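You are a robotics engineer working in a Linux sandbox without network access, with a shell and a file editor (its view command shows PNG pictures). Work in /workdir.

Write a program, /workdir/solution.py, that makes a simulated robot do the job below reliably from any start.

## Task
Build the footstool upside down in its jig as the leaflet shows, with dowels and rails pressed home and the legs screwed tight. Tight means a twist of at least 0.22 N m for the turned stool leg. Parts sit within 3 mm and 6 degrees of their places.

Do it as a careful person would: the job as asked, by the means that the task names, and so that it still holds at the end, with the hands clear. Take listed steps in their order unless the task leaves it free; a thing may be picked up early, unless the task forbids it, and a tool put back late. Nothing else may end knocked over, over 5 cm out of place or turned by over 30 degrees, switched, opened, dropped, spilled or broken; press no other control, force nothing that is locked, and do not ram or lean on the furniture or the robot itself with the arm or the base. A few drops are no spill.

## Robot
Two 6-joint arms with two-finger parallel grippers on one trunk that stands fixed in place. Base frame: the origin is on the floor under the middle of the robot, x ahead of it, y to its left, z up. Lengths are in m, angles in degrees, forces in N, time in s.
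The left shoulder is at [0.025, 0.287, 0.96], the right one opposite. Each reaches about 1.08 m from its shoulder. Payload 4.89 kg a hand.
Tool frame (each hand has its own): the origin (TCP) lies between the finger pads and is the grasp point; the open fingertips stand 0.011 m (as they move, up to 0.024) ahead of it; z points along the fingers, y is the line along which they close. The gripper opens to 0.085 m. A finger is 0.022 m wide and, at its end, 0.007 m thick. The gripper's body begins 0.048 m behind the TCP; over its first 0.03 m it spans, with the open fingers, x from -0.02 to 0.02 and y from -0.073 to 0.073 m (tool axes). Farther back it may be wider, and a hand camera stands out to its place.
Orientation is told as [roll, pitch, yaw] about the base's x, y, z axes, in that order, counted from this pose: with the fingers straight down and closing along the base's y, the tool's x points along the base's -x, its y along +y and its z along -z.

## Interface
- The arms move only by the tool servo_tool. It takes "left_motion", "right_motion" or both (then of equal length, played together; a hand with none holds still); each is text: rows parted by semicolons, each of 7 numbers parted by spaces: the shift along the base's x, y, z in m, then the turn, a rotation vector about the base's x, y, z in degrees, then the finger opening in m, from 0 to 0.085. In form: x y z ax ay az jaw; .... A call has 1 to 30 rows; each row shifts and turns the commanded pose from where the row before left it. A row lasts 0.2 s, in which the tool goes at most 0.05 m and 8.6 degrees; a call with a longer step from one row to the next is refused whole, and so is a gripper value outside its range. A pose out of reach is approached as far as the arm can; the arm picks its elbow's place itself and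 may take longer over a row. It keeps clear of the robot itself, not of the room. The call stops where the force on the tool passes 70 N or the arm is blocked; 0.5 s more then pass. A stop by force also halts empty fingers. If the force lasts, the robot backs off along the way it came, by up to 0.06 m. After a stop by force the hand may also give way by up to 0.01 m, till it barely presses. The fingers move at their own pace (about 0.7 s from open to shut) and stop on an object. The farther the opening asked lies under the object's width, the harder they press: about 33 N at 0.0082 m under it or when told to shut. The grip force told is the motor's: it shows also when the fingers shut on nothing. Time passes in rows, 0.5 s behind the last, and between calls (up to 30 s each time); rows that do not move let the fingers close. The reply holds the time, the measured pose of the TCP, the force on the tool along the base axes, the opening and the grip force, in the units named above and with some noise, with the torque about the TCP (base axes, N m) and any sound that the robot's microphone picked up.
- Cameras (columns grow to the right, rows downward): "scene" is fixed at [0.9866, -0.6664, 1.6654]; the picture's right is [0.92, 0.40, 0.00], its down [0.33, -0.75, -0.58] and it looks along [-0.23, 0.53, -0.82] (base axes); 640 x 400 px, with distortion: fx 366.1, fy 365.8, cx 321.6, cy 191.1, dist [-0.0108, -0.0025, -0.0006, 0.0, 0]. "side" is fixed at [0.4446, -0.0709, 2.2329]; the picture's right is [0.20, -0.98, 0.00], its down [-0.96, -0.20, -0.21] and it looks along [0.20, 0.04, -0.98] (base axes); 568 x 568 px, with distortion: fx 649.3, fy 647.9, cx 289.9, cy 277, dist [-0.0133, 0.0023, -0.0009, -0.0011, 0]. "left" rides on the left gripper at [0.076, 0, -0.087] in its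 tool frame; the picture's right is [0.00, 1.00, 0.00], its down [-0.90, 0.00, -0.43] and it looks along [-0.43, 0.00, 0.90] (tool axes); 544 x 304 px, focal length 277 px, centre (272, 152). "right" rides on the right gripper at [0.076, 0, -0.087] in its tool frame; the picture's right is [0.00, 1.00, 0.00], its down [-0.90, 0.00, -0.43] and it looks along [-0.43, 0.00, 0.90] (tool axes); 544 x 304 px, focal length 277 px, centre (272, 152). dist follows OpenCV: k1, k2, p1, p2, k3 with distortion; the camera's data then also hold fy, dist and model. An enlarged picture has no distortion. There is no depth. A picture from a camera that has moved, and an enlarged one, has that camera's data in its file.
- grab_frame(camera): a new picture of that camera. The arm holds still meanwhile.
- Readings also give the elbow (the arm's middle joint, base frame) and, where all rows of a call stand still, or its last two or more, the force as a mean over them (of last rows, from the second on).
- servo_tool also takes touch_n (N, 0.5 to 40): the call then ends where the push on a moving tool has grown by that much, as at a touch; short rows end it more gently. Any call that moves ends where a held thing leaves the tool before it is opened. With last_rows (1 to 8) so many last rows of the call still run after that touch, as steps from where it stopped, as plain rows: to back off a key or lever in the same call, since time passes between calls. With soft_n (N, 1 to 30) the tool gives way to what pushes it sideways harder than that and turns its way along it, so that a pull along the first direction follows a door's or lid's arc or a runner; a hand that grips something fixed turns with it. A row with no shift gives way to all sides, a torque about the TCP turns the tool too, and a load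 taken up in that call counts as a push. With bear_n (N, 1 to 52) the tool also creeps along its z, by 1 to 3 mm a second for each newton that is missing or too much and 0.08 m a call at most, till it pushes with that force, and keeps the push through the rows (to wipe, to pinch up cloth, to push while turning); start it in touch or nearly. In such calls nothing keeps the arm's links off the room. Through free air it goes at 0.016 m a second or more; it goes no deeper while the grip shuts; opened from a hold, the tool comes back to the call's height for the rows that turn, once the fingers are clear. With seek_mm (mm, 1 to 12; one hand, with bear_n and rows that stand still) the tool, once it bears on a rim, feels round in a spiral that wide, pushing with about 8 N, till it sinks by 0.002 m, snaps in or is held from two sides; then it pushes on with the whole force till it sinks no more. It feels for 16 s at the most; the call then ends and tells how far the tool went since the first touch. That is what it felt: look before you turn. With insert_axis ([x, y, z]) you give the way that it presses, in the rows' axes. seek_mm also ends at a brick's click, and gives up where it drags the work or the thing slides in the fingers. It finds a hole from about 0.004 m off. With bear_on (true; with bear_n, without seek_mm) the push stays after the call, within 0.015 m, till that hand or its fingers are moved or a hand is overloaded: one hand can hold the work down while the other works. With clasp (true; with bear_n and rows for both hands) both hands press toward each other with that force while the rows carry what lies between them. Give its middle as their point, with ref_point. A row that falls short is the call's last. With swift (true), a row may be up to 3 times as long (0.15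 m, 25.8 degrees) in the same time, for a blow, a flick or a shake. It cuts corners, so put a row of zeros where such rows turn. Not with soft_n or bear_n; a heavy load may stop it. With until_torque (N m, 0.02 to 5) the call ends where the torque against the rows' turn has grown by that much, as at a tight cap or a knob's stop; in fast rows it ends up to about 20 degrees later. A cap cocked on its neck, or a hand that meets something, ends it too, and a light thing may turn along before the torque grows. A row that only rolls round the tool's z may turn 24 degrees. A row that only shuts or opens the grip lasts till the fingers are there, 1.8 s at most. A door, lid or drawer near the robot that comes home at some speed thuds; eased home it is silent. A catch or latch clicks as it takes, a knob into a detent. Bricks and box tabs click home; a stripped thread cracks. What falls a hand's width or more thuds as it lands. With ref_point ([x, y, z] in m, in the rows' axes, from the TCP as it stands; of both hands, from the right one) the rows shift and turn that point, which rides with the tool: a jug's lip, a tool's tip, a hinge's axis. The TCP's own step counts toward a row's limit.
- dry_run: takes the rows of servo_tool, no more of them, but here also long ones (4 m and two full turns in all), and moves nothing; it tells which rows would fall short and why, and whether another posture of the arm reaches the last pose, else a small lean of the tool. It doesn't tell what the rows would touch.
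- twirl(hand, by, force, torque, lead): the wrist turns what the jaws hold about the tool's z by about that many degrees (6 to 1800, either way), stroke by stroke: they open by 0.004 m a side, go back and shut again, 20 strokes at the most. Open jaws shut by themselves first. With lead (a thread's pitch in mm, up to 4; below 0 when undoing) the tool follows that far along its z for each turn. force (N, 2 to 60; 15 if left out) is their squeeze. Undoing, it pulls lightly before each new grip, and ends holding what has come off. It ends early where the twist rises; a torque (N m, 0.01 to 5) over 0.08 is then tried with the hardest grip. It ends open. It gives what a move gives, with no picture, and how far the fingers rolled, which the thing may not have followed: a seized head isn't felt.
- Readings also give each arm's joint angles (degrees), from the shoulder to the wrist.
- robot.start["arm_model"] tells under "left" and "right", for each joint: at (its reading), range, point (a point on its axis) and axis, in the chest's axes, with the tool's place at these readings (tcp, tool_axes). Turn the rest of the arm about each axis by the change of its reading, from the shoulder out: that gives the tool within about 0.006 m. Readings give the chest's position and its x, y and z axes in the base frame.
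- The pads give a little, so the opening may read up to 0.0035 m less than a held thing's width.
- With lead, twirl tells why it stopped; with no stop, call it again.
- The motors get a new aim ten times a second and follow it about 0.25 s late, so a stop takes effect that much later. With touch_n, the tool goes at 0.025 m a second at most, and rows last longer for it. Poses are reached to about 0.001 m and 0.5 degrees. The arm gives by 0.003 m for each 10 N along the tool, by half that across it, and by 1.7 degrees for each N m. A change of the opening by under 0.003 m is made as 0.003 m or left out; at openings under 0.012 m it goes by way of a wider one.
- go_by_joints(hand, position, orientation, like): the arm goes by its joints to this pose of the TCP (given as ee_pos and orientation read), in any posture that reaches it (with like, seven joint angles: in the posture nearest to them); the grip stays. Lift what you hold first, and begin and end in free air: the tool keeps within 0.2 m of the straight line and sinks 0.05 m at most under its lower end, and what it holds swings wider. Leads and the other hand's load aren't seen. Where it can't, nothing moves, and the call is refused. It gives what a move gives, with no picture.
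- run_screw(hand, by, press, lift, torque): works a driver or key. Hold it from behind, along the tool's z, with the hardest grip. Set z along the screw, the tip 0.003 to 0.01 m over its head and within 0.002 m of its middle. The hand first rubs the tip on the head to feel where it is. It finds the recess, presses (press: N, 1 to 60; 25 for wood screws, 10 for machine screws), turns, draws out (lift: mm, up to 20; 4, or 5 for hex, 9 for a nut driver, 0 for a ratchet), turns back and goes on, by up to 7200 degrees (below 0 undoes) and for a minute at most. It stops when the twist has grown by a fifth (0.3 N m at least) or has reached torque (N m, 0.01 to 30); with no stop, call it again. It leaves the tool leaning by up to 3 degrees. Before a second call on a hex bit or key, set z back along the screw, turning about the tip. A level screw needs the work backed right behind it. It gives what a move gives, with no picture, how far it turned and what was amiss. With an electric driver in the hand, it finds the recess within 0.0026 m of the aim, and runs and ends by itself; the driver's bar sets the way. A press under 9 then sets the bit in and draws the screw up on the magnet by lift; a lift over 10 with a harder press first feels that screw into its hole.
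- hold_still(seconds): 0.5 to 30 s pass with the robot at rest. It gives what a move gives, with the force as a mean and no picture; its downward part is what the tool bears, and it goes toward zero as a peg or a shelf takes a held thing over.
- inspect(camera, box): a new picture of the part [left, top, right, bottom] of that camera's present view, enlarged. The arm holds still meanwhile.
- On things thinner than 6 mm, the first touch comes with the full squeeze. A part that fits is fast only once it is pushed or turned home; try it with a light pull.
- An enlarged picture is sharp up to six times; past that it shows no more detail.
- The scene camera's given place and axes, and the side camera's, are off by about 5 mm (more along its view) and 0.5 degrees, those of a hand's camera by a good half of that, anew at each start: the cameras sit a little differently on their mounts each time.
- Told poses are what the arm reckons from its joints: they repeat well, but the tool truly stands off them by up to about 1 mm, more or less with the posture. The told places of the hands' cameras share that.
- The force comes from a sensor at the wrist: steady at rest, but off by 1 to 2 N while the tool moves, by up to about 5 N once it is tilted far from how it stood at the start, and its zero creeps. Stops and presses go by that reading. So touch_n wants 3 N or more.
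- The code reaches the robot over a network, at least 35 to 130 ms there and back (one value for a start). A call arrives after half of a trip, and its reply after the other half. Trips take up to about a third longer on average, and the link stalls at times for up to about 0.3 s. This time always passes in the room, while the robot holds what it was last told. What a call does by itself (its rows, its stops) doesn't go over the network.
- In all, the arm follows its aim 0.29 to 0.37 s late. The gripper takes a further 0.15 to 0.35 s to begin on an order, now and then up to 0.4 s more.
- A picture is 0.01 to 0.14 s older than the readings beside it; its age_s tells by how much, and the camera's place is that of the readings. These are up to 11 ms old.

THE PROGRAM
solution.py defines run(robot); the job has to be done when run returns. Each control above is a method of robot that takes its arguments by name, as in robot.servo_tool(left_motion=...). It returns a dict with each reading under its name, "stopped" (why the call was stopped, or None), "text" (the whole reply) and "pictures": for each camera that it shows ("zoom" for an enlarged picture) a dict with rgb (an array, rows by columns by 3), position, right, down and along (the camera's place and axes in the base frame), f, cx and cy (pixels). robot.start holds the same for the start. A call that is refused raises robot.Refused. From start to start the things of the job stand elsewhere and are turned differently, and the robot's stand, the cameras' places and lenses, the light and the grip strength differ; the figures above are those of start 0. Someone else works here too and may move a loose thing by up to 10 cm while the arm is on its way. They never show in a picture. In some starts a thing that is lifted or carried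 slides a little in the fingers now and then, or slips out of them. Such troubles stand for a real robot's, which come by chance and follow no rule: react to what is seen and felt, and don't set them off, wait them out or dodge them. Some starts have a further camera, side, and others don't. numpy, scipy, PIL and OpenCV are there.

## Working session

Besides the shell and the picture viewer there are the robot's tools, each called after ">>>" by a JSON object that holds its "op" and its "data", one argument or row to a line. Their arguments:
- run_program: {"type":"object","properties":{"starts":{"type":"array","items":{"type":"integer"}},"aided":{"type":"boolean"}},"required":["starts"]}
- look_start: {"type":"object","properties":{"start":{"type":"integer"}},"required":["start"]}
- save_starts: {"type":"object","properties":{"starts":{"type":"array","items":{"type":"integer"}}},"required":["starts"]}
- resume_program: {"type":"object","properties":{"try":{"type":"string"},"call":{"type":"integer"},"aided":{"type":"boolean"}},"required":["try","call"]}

Start 0 reads:
t: 0.0
left_ee_pos: [0.5383, 0.1557, 1.0215]
left_orientation: [0.0, 0.0, 0.0]
left_force: [0.0, 0.0, 0.0]
left_wrist_torque: [0.0, 0.0, 0.0]
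left_grip_width: 0.085
left_grasp_force: 0.0
left_joint angles: [14.7, 7.6, 0.0, 99.9, 107.5, 90.0, 14.7]
left_elbow: [0.1119, 0.3989, 1.381]
right_ee_pos: [0.5481, -0.4353, 1.0252]
right_orientation: [0.0, 0.0, -0.2]
right_force: [0.0, 0.0, 0.0]
right_wrist_torque: [0.0, 0.0, 0.0]
right_grip_width: 0.085
right_grasp_force: 0.1
right_joint angles: [-17.7, -0.6, 0.0, 108.1, 107.5, 90.0, -17.5]
right_elbow: [0.0579, -0.412, 1.3851]
chest position: [-0.0001, 0.0, 0.9601]
chest axes: [[1.0, 0.0, 0.0], [0.0, 1.0, 0.0], [0.0, 0.0, 1.0]]
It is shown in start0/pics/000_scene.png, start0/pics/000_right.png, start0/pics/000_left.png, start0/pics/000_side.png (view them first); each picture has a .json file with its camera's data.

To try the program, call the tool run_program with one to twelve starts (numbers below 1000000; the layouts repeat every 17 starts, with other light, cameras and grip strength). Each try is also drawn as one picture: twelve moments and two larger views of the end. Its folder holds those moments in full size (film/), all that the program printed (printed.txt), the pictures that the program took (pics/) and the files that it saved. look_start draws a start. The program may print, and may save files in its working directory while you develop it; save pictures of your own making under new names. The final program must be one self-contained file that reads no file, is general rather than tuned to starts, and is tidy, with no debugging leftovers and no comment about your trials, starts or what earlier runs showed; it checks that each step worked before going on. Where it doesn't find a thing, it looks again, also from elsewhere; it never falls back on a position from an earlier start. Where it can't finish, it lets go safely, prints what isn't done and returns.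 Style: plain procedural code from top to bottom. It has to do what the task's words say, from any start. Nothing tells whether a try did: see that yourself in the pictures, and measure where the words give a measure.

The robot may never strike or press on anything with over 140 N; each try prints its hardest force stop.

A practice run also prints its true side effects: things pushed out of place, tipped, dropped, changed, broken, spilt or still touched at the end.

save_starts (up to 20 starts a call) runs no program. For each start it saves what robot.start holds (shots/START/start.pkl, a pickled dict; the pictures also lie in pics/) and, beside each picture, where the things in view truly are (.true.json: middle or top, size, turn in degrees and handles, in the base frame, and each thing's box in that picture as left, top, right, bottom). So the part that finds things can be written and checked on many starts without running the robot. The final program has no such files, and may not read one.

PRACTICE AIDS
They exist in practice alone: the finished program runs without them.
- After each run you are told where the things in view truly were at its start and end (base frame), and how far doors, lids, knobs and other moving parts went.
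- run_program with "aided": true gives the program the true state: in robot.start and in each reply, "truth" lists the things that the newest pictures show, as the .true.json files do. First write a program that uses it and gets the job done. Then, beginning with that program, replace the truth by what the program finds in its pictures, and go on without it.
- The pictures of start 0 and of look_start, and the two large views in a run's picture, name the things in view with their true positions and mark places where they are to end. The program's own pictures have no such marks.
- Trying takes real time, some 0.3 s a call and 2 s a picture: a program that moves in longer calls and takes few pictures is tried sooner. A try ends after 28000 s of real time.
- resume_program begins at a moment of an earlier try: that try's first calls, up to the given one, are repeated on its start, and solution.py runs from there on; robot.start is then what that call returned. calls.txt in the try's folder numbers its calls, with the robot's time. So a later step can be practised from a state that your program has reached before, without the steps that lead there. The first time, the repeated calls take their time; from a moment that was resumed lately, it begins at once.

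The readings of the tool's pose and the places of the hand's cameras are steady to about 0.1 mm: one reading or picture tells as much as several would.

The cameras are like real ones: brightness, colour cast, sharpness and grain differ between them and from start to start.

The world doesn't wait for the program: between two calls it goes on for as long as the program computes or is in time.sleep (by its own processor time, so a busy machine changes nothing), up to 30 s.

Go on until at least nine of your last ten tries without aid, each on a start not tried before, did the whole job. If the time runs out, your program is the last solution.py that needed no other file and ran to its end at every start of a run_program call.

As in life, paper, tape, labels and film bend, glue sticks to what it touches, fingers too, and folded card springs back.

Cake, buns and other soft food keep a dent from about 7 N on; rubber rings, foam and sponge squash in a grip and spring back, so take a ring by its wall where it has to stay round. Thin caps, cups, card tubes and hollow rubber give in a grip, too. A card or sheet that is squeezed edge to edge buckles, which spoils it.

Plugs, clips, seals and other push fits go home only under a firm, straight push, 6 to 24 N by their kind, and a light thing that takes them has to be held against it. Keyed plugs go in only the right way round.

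```bash
cd /workdir; ls -laR . | head -50; cat start0/pics/*.json; nproc; free -g; python3 -V; python3 -c "import numpy, scipy, cv2, PIL; print(numpy.__version__, scipy.__version__, cv2.__version__, PIL.__version__)"
```

```text
.:
total 16
drwxr-xr-x  4 agent agent 4096 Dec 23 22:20 .
drwxr-xr-x 22 root  root  4096 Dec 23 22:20 ..
drwxr-xr-x  2 agent agent 4096 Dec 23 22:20 pics
drwxr-xr-x  3 agent agent 4096 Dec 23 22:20 start0

./pics:
total 8
drwxr-xr-x 2 agent agent 4096 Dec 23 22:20 .
drwxr-xr-x 4 agent agent 4096 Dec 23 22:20 ..

./start0:
total 12
drwxr-xr-x 3 agent agent 4096 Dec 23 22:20 .
drwxr-xr-x 4 agent agent 4096 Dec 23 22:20 ..
drwxr-xr-x 2 agent agent 4096 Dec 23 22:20 pics

./start0/pics:
total 1252
drwxr-xr-x 2 agent agent   4096 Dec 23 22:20 .
drwxr-xr-x 3 agent agent   4096 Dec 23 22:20 ..
-rw-r--r-- 1 agent agent    194 Jan  1  1970 000_left.json
-rw-r--r-- 1 agent agent 256105 Jan  1  1970 000_left.png
-rw-r--r-- 1 agent agent    196 Jan  1  1970 000_right.json
-rw-r--r-- 1 agent agent 206200 Jan  1  1970 000_right.png
-rw-r--r-- 1 agent agent    273 Jan  1  1970 000_scene.json
-rw-r--r-- 1 agent agent 345173 Jan  1  1970 000_scene.png
-rw-r--r-- 1 agent agent    278 Jan  1  1970 000_side.json
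-rw-r--r-- 1 agent agent 439328 Jan  1  1970 000_side.png
{"position": [0.4618, 0.1546, 1.109], "right": [0.0001, 1.0, -0.0013], "down": [0.9019, 0.0004, 0.4322], "along": [0.4322, -0.0012, -0.9019], "f": 277.2, "cx": 272.0, "cy": 152.0, "age_s": 0.02}{"position": [0.4719, -0.4358, 1.1113], "right": [0.0035, 1.0, -0.0003], "down": [0.902, -0.0031, 0.4318], "along": [0.4318, -0.0018, -0.902], "f": 277.2, "cx": 272.0, "cy": 152.0, "age_s": 0.022}{"position": [0.9866, -0.6664, 1.6654], "right": [0.916, 0.4012, 0.0], "down": [0.327, -0.7466, -0.5793], "along": [-0.2324, 0.5307, -0.8151], "f": 366.1, "cx": 321.6, "cy": 191.1, "fy": 365.8, "dist": [-0.0108, -0.0025, -0.0006, 0.0, 0], "model": "radial", "age_s": 0.035}{"position": [0.4446, -0.0709, 2.2329], "right": [0.1993, -0.9799, 0.0], "down": [-0.9589, -0.195, -0.2063], "along": [0.2022, 0.0411, -0.9785], "f": 649.3, "cx": 289.9, "cy": 277.0, "fy": 647.9, "dist": [-0.0133, 0.0023, -0.0009, -0.0011, 0], "model": "radial", "age_s": 0.037}2
               total        used        free      shared  buff/cache   available
Mem:               3           0           3           0           0           3
Swap:              0           0           0
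Python 3.13.15
2.3.5 1.16.1 4.12.0 12.3.0
```

View /workdir/start0/pics/000_scene.png

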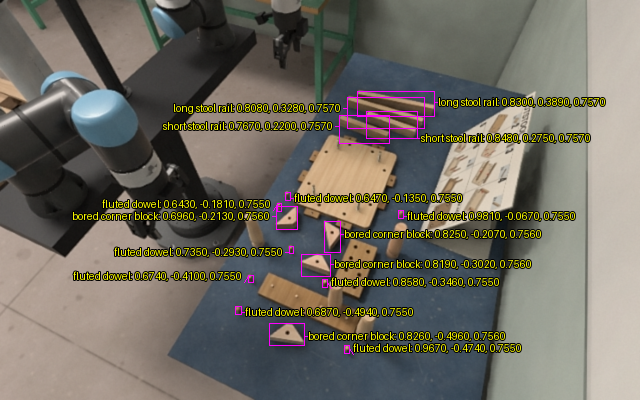

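View /workdir/start0/pics/000_side.png

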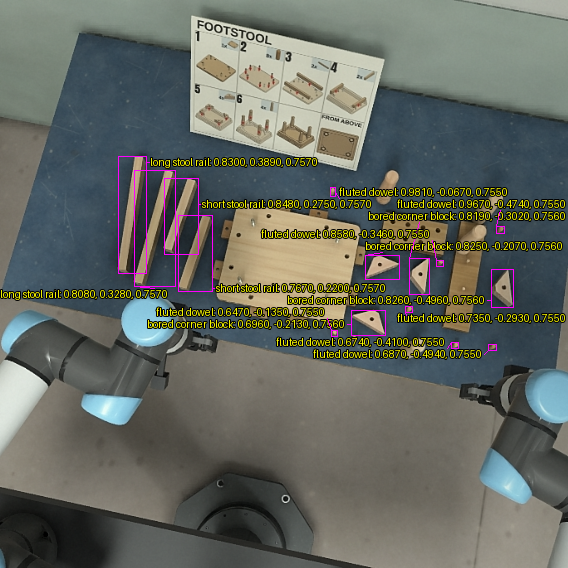

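View /workdir/start0/pics/000_left.png

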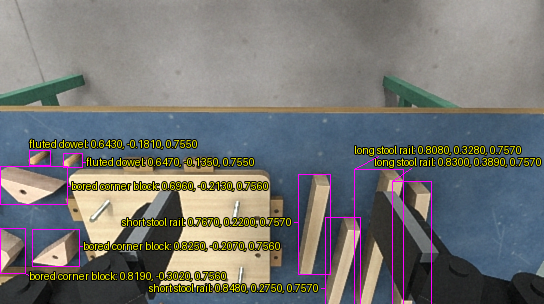

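View /workdir/start0/pics/000_right.png

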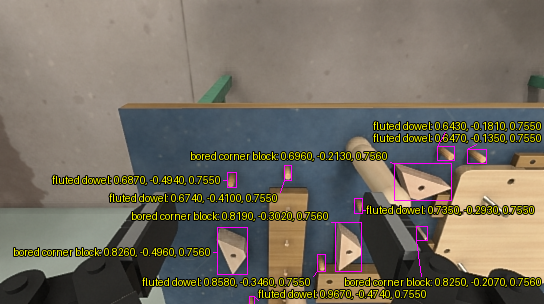

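>>> {"op": "save_starts", "data": {
  "starts": [0,1,2,3,4,5,6,7,8,9,10,11,12,13,14,15,16]
}}

```text
shots/0: start.pkl, pics/000_scene.true.json, pics/000_right.true.json, pics/000_left.true.json, pics/000_side.true.json
shots/1: start.pkl, pics/000_scene.true.json, pics/000_right.true.json, pics/000_left.true.json, pics/000_side.true.json
shots/2: start.pkl, pics/000_scene.true.json, pics/000_right.true.json, pics/000_left.true.json, pics/000_side.true.json
shots/3: start.pkl, pics/000_scene.true.json, pics/000_right.true.json, pics/000_left.true.json, pics/000_side.true.json
shots/4: start.pkl, pics/000_scene.true.json, pics/000_right.true.json, pics/000_left.true.json, pics/000_side.true.json
shots/5: start.pkl, pics/000_scene.true.json, pics/000_right.true.json, pics/000_left.true.json, pics/000_side.true.json
shots/6: start.pkl, pics/000_scene.true.json, pics/000_right.true.json, pics/000_left.true.json, pics/000_side.true.json
shots/7: start.pkl, pics/000_scene.true.json, pics/000_right.true.json, pics/000_left.true.json, pics/000_side.true.json
shots/8: start.pkl, pics/000_scene.true.json, pics/000_right.true.json, pics/000_left.true.json, pics/000_side.true.json
shots/9: start.pkl, pics/000_scene.true.json, pics/000_right.true.json, pics/000_left.true.json, pics/000_side.true.json
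shots/10: start.pkl, pics/000_scene.true.json, pics/000_right.true.json, pics/000_left.true.json, pics/000_side.true.json
shots/11: start.pkl, pics/000_scene.true.json, pics/000_right.true.json, pics/000_left.true.json, pics/000_side.true.json
shots/12: start.pkl, pics/000_scene.true.json, pics/000_right.true.json, pics/000_left.true.json, pics/000_side.true.json
shots/13: start.pkl, pics/000_scene.true.json, pics/000_right.true.json, pics/000_left.true.json, pics/000_side.true.json
shots/14: start.pkl, pics/000_scene.true.json, pics/000_right.true.json, pics/000_left.true.json, pics/000_side.true.json
shots/15: start.pkl, pics/000_scene.true.json, pics/000_right.true.json, pics/000_left.true.json, pics/000_side.true.json
shots/16: start.pkl, pics/000_scene.true.json, pics/000_right.true.json, pics/000_left.true.json, pics/000_side.true.json
```

```bash
cd /workdir; ls shots/0 shots/0/pics; cat shots/0/pics/000_side.true.json; echo; python3 -c "
import pickle
d=pickle.load(open('shots/0/start.pkl','rb'))
for k,v in d.items():
    if k=='pictures':
        for c,p in v.items(): print(c,{a:(b if a!='rgb' else b.shape) for a,b in p.items()})
    else: print(k,v)
"
```

```text
shots/0:
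pics
start.pkl

shots/0/pics:
000_left.json
000_left.png
000_left.true.json
000_right.json
000_right.png
000_right.true.json
000_scene.json
000_scene.png
000_scene.true.json
000_side.json
000_side.png
000_side.true.json
{"time_s": 0.0, "things": [{"name": "bored corner block", "centre": [0.696, -0.213, 0.756], "size": [0.084, 0.035, 0.031], "yaw": -109.0, "tilt": 0, "foot_top_z": [0.74, 0.771], "box": [351, 310, 385, 335]}, {"name": "bored corner block", "centre": [0.826, -0.496, 0.756], "size": [0.084, 0.035, 0.031], "yaw": 15.0, "tilt": 0, "foot_top_z": [0.74, 0.771], "box": [491, 269, 513, 307]}, {"name": "bored corner block", "centre": [0.825, -0.207, 0.756], "size": [0.084, 0.035, 0.031], "yaw": -57.0, "tilt": 0, "foot_top_z": [0.74, 0.771], "box": [365, 255, 399, 279]}, {"name": "bored corner block", "centre": [0.819, -0.302, 0.756], "size": [0.084, 0.035, 0.031], "yaw": 3.0, "tilt": 0, "foot_top_z": [0.74, 0.771], "box": [409, 258, 429, 294]}, {"name": "fluted dowel", "centre": [0.674, -0.41, 0.755], "size": [0.01, 0.01, 0.03], "yaw": 54.0, "tilt": 0, "foot_top_z": [0.74, 0.77], "box": [451, 342, 458, 348]}, {"name": "fluted dowel", "centre": [0.647, -0.135, 0.755], "size": [0.01, 0.01, 0.03], "yaw": -28.0, "tilt": 0, "foot_top_z": [0.74, 0.77], "box": [331, 330, 337, 336]}, {"name": "fluted dowel", "centre": [0.981, -0.067, 0.755], "size": [0.01, 0.01, 0.03], "yaw": 131.0, "tilt": 0, "foot_top_z": [0.74, 0.77], "box": [330, 187, 335, 196]}, {"name": "fluted dowel", "centre": [0.643, -0.181, 0.755], "size": [0.01, 0.01, 0.03], "yaw": -101.0, "tilt": 0, "foot_top_z": [0.74, 0.77]}, {"name": "fluted dowel", "centre": [0.858, -0.346, 0.755], "size": [0.01, 0.01, 0.03], "yaw": 30.0, "tilt": 0, "foot_top_z": [0.74, 0.77], "box": [436, 260, 443, 266]}, {"name": "fluted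 dowel", "centre": [0.967, -0.474, 0.755], "size": [0.01, 0.01, 0.03], "yaw": -118.0, "tilt": 0, "foot_top_z": [0.74, 0.77], "box": [496, 226, 504, 233]}, {"name": "fluted dowel", "centre": [0.735, -0.293, 0.755], "size": [0.01, 0.01, 0.03], "yaw": -112.0, "tilt": 0, "foot_top_z": [0.74, 0.77], "box": [405, 306, 412, 312]}, {"name": "fluted dowel", "centre": [0.687, -0.494, 0.755], "size": [0.01, 0.01, 0.03], "yaw": -7.0, "tilt": 0, "foot_top_z": [0.74, 0.77], "box": [488, 344, 496, 350]}, {"name": "long stool rail", "centre": [0.83, 0.389, 0.757], "size": [0.28, 0.02, 0.034], "yaw": -174.0, "tilt": 0, "foot_top_z": [0.74, 0.774], "box": [118, 156, 146, 273]}, {"name": "long stool rail", "centre": [0.808, 0.328, 0.757], "size": [0.28, 0.02, 0.034], "yaw": -1.0, "tilt": 0, "foot_top_z": [0.74, 0.774], "box": [134, 170, 175, 286]}, {"name": "short stool rail", "centre": [0.767, 0.22, 0.757], "size": [0.02, 0.179, 0.034], "yaw": -95.0, "tilt": 0, "foot_top_z": [0.74, 0.774], "box": [178, 215, 212, 291]}, {"name": "short stool rail", "centre": [0.848, 0.275, 0.757], "size": [0.02, 0.179, 0.034], "yaw": -95.0, "tilt": 0, "foot_top_z": [0.74, 0.774], "box": [164, 178, 198, 254]}]}
stopped None
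text t: 0.0
left_ee_pos: [0.5383, 0.1557, 1.0215]
left_orientation: [0.0, 0.0, 0.0]
left_force: [0.0, 0.0, 0.0]
left_wrist_torque: [0.0, 0.0, 0.0]
left_grip_width: 0.085
left_grasp_force: 0.0
left_joint angles: [14.7, 7.6, 0.0, 99.9, 107.5, 90.0, 14.7]
left_elbow: [0.1119, 0.3989, 1.381]
right_ee_pos: [0.5481, -0.4353, 1.0252]
right_orientation: [0.0, 0.0, -0.2]
right_force: [0.0, 0.0, 0.0]
right_wrist_torque: [0.0, 0.0, 0.0]
right_grip_width: 0.085
right_grasp_force: 0.1
right_joint angles: [-17.7, -0.6, 0.0, 108.1, 107.5, 90.0, -17.5]
right_elbow: [0.0579, -0.412, 1.3851]
chest position: [-0.0001, 0.0, 0.9601]
chest axes: [[1.0, 0.0, 0.0], [0.0, 1.0, 0.0], [0.0, 0.0, 1.0]]
t 0.0
left_ee_pos [0.5383, 0.1557, 1.0215]
left_orientation [0.0, 0.0, 0.0]
left_force [0.0, 0.0, 0.0]
left_wrist_torque [0.0, 0.0, 0.0]
left_grip_width 0.085
left_grasp_force 0.0
left_joint angles [14.7, 7.6, 0.0, 99.9, 107.5, 90.0, 14.7]
left_elbow [0.1119, 0.3989, 1.381]
right_ee_pos [0.5481, -0.4353, 1.0252]
right_orientation [0.0, 0.0, -0.2]
right_force [0.0, 0.0, 0.0]
right_wrist_torque [0.0, 0.0, 0.0]
right_grip_width 0.085
right_grasp_force 0.1
right_joint angles [-17.7, -0.6, 0.0, 108.1, 107.5, 90.0, -17.5]
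right_elbow [0.0579, -0.412, 1.3851]
chest position [-0.0001, 0.0, 0.9601]
chest axes [[1.0, 0.0, 0.0], [0.0, 1.0, 0.0], [0.0, 0.0, 1.0]]
scene {'position': array([ 0.9866, -0.6664,  1.6654]), 'right': array([0.916 , 0.4012, 0.    ]), 'down': array([ 0.327 , -0.7466, -0.5793]), 'along': array([-0.2324,  0.5307, -0.8151]), 'f': 366.1, 'cx': 321.6, 'cy': 191.1, 'fy': 365.8, 'dist': array([-0.0108, -0.0025, -0.0006,  0.    ,  0.    ]), 'model': 'radial', 'age_s': 0.035, 'rgb': (400, 640, 3)}
right {'position': array([ 0.4719, -0.4358,  1.1113]), 'right': array([ 3.5e-03,  1.0e+00, -3.0e-04]), 'down': array([ 0.902 , -0.0031,  0.4318]), 'along': array([ 0.4318, -0.0018, -0.902 ]), 'f': 277.2, 'cx': 272.0, 'cy': 152.0, 'age_s': 0.022, 'rgb': (304, 544, 3)}
left {'position': array([0.4618, 0.1546, 1.109 ]), 'right': array([ 1.0e-04,  1.0e+00, -1.3e-03]), 'down': array([9.019e-01, 4.000e-04, 4.322e-01]), 'along': array([ 0.4322, -0.0012, -0.9019]), 'f': 277.2, 'cx': 272.0, 'cy': 152.0, 'age_s': 0.02, 'rgb': (304, 544, 3)}
side {'position': array([ 0.4446, -0.0709,  2.2329]), 'right': array([ 0.1993, -0.9799,  0.    ]), 'down': array([-0.9589, -0.195 , -0.2063]), 'along': array([ 0.2022,  0.0411, -0.9785]), 'f': 649.3, 'cx': 289.9, 'cy': 277.0, 'fy': 647.9, 'dist': array([-0.0133,  0.0023, -0.0009, -0.0011,  0.    ]), 'model': 'radial', 'age_s': 0.037, 'rgb': (568, 568, 3)}
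arm_model {'left': {'at': [14.74, 7.56, 0.0, 99.95, 107.52, 89.98, 14.72], 'range': [[-170.0, 170.0], [-95.0, 112.0], [0.0, 0.0], [2.0, 164.0], [-66.0, 273.0], [-170.0, 170.0], [-175.0, 175.0]], 'point': [[0.06, 0.42, 0.0], [0.0249, 0.2865, 0.0], [0.0249, 0.2865, 0.0], [0.1123, 0.399, 0.4213], [0.4739, 0.3039, 0.3033], [0.4416, 0.1811, 0.3033], [0.5383, 0.1556, 0.2034]], 'axis': [[0.0, 0.0, -1.0], [0.2544, 0.9671, 0.0], [0.0, 0.0, 0.0], [0.2544, 0.9671, 0.0], [-0.2544, -0.9671, 0.0], [0.9671, -0.2544, 0.0002], [-0.0001, 0.0004, 1.0]], 'slides': [False, False, False, False, False, False, False], 'tcp': [0.5383, 0.1556, 0.0613], 'tool_axes': [[-1.0, 0.0003, -0.0001], [0.0003, 1.0, -0.0004], [0.0001, -0.0004, -1.0]]}, 'right': {'at': [-17.75, -0.58, 0.0, 108.06, 107.47, 89.95, -17.55], 'range': [[-170.0, 170.0], [-95.0, 112.0], [0.0, 0.0], [2.0, 164.0], [-66.0, 273.0], [-170.0, 170.0], [-175.0, 175.0]], 'point': [[0.06, -0.42, 0.0], [0.1021, -0.2886, 0.0], [0.1021, -0.2886, 0.0], [0.058, -0.412, 0.425], [0.4141, -0.526, 0.3073], [0.4529, -0.405, 0.3073], [0.5481, -0.4354, 0.2072]], 'axis': [[0.0, 0.0, 1.0], [0.3048, 0.9524, 0.0], [0.0, 0.0, 0.0], [0.3048, 0.9524, 0.0], [-0.3048, -0.9524, 0.0], [-0.9524, 0.3048, 0.0001], [0.0002, 0.0008, -1.0]], 'slides': [False, False, False, False, False, False, False], 'tcp': [0.5481, -0.4353, 0.0652], 'tool_axes': [[-1.0, 0.0035, -0.0002], [0.0035, 1.0, 0.0008], [0.0002, 0.0008, -1.0]]}}
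```

```bash
cd /workdir; python3 -c "
import pickle, cv2, numpy as np
ims=[];ims2=[]
for s in range(17):
    d=pickle.load(open(f'shots/{s}/start.pkl','rb'))
    print(s,list(d['pictures'].keys()), d['left_ee_pos'], d['right_ee_pos'], d['chest position'], [ (c,p['rgb'].shape,np.round(p['position'],2).tolist(), p['f']) for c,p in d['pictures'].items() if c in('scene','side')])
    ims.append(d['pictures']['scene']['rgb'][:,:,::-1])
    ims2.append(d['pictures']['side']['rgb'][:,:,::-1])
import os; os.makedirs('v',exist_ok=True)
def grid(ims,n,sz):
    ims=[cv2.resize(i,sz) for i in ims]
    while len(ims)%n: ims.append(ims[0]*0)
    return np.vstack([np.hstack(ims[i:i+n]) for i in range(0,len(ims),n)])
cv2.imwrite('v/scene_a.png',grid(ims[:9],3,(640,400)))
cv2.imwrite('v/scene_b.png',grid(ims[9:],3,(640,400)))
cv2.imwrite('v/side_a.png',grid(ims2[:9],3,(568,568)))
cv2.imwrite('v/side_b.png',grid(ims2[9:],3,(568,568)))
"
```

```text
0 ['scene', 'right', 'left', 'side'] [0.5383, 0.1557, 1.0215] [0.5481, -0.4353, 1.0252] [-0.0001, 0.0, 0.9601] [('scene', (400, 640, 3), [0.99, -0.67, 1.67], 366.1), ('side', (568, 568, 3), [0.44, -0.07, 2.23], 649.3)]
1 ['scene', 'right', 'left', 'side'] [0.5991, 0.1917, 1.0135] [0.5963, -0.3918, 1.0281] [-0.0, -0.0001, 0.9599] [('scene', (400, 640, 3), [0.96, -0.77, 1.63], 375.4), ('side', (568, 568, 3), [0.55, 0.05, 1.99], 461.2)]
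2 ['scene', 'right', 'left', 'side'] [0.5944, 0.1043, 1.0929] [0.6129, -0.4624, 0.9959] [-0.0, -0.0001, 0.9599] [('scene', (400, 640, 3), [1.12, -0.58, 1.7], 365.3), ('side', (568, 568, 3), [0.16, -0.85, 1.17], 487.6)]
3 ['scene', 'right', 'left', 'side'] [0.6678, 0.2932, 1.0315] [0.3869, -0.6176, 1.0031] [0.0002, 0.0, 0.9601] [('scene', (400, 640, 3), [0.24, -0.97, 1.99], 552.2), ('side', (568, 568, 3), [0.48, -0.22, 2.06], 591.9)]
4 ['scene', 'right', 'left', 'side'] [0.5516, 0.1003, 1.025] [0.5155, -0.3865, 0.9971] [0.0, -0.0002, 0.96] [('scene', (400, 640, 3), [0.27, -1.15, 1.75], 552.2), ('side', (568, 568, 3), [0.38, -0.33, 2.32], 711.9)]
5 ['scene', 'right', 'left', 'side'] [0.5749, 0.2154, 1.0505] [0.4971, -0.259, 1.099] [0.0, -0.0001, 0.96] [('scene', (400, 640, 3), [0.45, -0.51, 1.74], 398.1), ('side', (568, 568, 3), [0.54, 0.1, 1.92], 521.6)]
6 ['scene', 'right', 'left', 'side'] [0.5545, 0.251, 1.0433] [0.5399, -0.1524, 1.0675] [0.0001, 0.0001, 0.9599] [('scene', (400, 640, 3), [0.26, -0.75, 1.98], 552.2), ('side', (568, 568, 3), [0.34, 0.42, 2.26], 681.7)]
7 ['scene', 'right', 'left', 'side'] [0.6585, 0.3171, 1.0768] [0.5755, -0.2671, 1.0248] [-0.0001, -0.0, 0.9599] [('scene', (400, 640, 3), [0.4, -0.85, 1.85], 534.1), ('side', (568, 568, 3), [1.08, -0.62, 1.58], 511.4)]
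8 ['scene', 'right', 'left', 'side'] [0.6452, 0.2653, 0.995] [0.6764, -0.2044, 1.0097] [0.0001, -0.0001, 0.96] [('scene', (400, 640, 3), [1.17, -0.62, 2.05], 467.4), ('side', (568, 568, 3), [0.38, 0.42, 2.24], 677.7)]
9 ['scene', 'right', 'left', 'side'] [0.5435, 0.2617, 1.0693] [0.6163, -0.2681, 1.0942] [-0.0001, -0.0002, 0.9599] [('scene', (400, 640, 3), [1.03, -0.62, 1.66], 370.3), ('side', (568, 568, 3), [0.55, 0.25, 1.94], 473.3)]
10 ['scene', 'right', 'left', 'side'] [0.6065, 0.0991, 1.0038] [0.5555, -0.3165, 0.9922] [-0.0, -0.0, 0.96] [('scene', (400, 640, 3), [0.33, -0.84, 1.46], 464.3), ('side', (568, 568, 3), [0.98, -0.88, 1.46], 530.7)]
11 ['scene', 'right', 'left', 'side'] [0.6109, 0.0845, 1.0363] [0.4974, -0.4356, 1.085] [-0.0, -0.0002, 0.9598] [('scene', (400, 640, 3), [0.44, -0.77, 2.07], 505.5), ('side', (568, 568, 3), [1.03, -0.69, 1.69], 517.4)]
12 ['scene', 'right', 'left', 'side'] [0.5509, 0.1029, 1.0356] [0.5916, -0.441, 1.0237] [-0.0, -0.0, 0.96] [('scene', (400, 640, 3), [0.57, 0.75, 1.45], 403.1), ('side', (568, 568, 3), [0.5, 0.15, 1.86], 539.8)]
13 ['scene', 'right', 'left', 'side'] [0.5541, 0.2709, 1.0269] [0.6612, -0.3465, 1.0833] [-0.0001, 0.0, 0.9602] [('scene', (400, 640, 3), [0.22, -0.37, 1.75], 419.9), ('side', (568, 568, 3), [0.38, -0.06, 2.28], 667.9)]
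14 ['scene', 'right', 'left', 'side'] [0.5437, 0.1376, 1.0748] [0.6359, -0.4435, 1.0475] [0.0001, -0.0001, 0.96] [('scene', (400, 640, 3), [0.12, -0.41, 1.75], 466.9), ('side', (568, 568, 3), [-0.14, -0.99, 1.5], 672.1)]
15 ['scene', 'right', 'left', 'side'] [0.5376, 0.1574, 1.0795] [0.5933, -0.2642, 1.0676] [-0.0, 0.0, 0.96] [('scene', (400, 640, 3), [0.59, -0.78, 1.55], 375.0), ('side', (568, 568, 3), [1.17, -0.52, 1.71], 471.7)]
16 ['scene', 'right', 'left', 'side'] [0.5306, 0.1791, 1.0535] [0.632, -0.3477, 1.0292] [-0.0, 0.0, 0.96] [('scene', (400, 640, 3), [0.57, 0.82, 1.42], 454.1), ('side', (568, 568, 3), [0.41, -0.3, 2.22], 679.0)]
```

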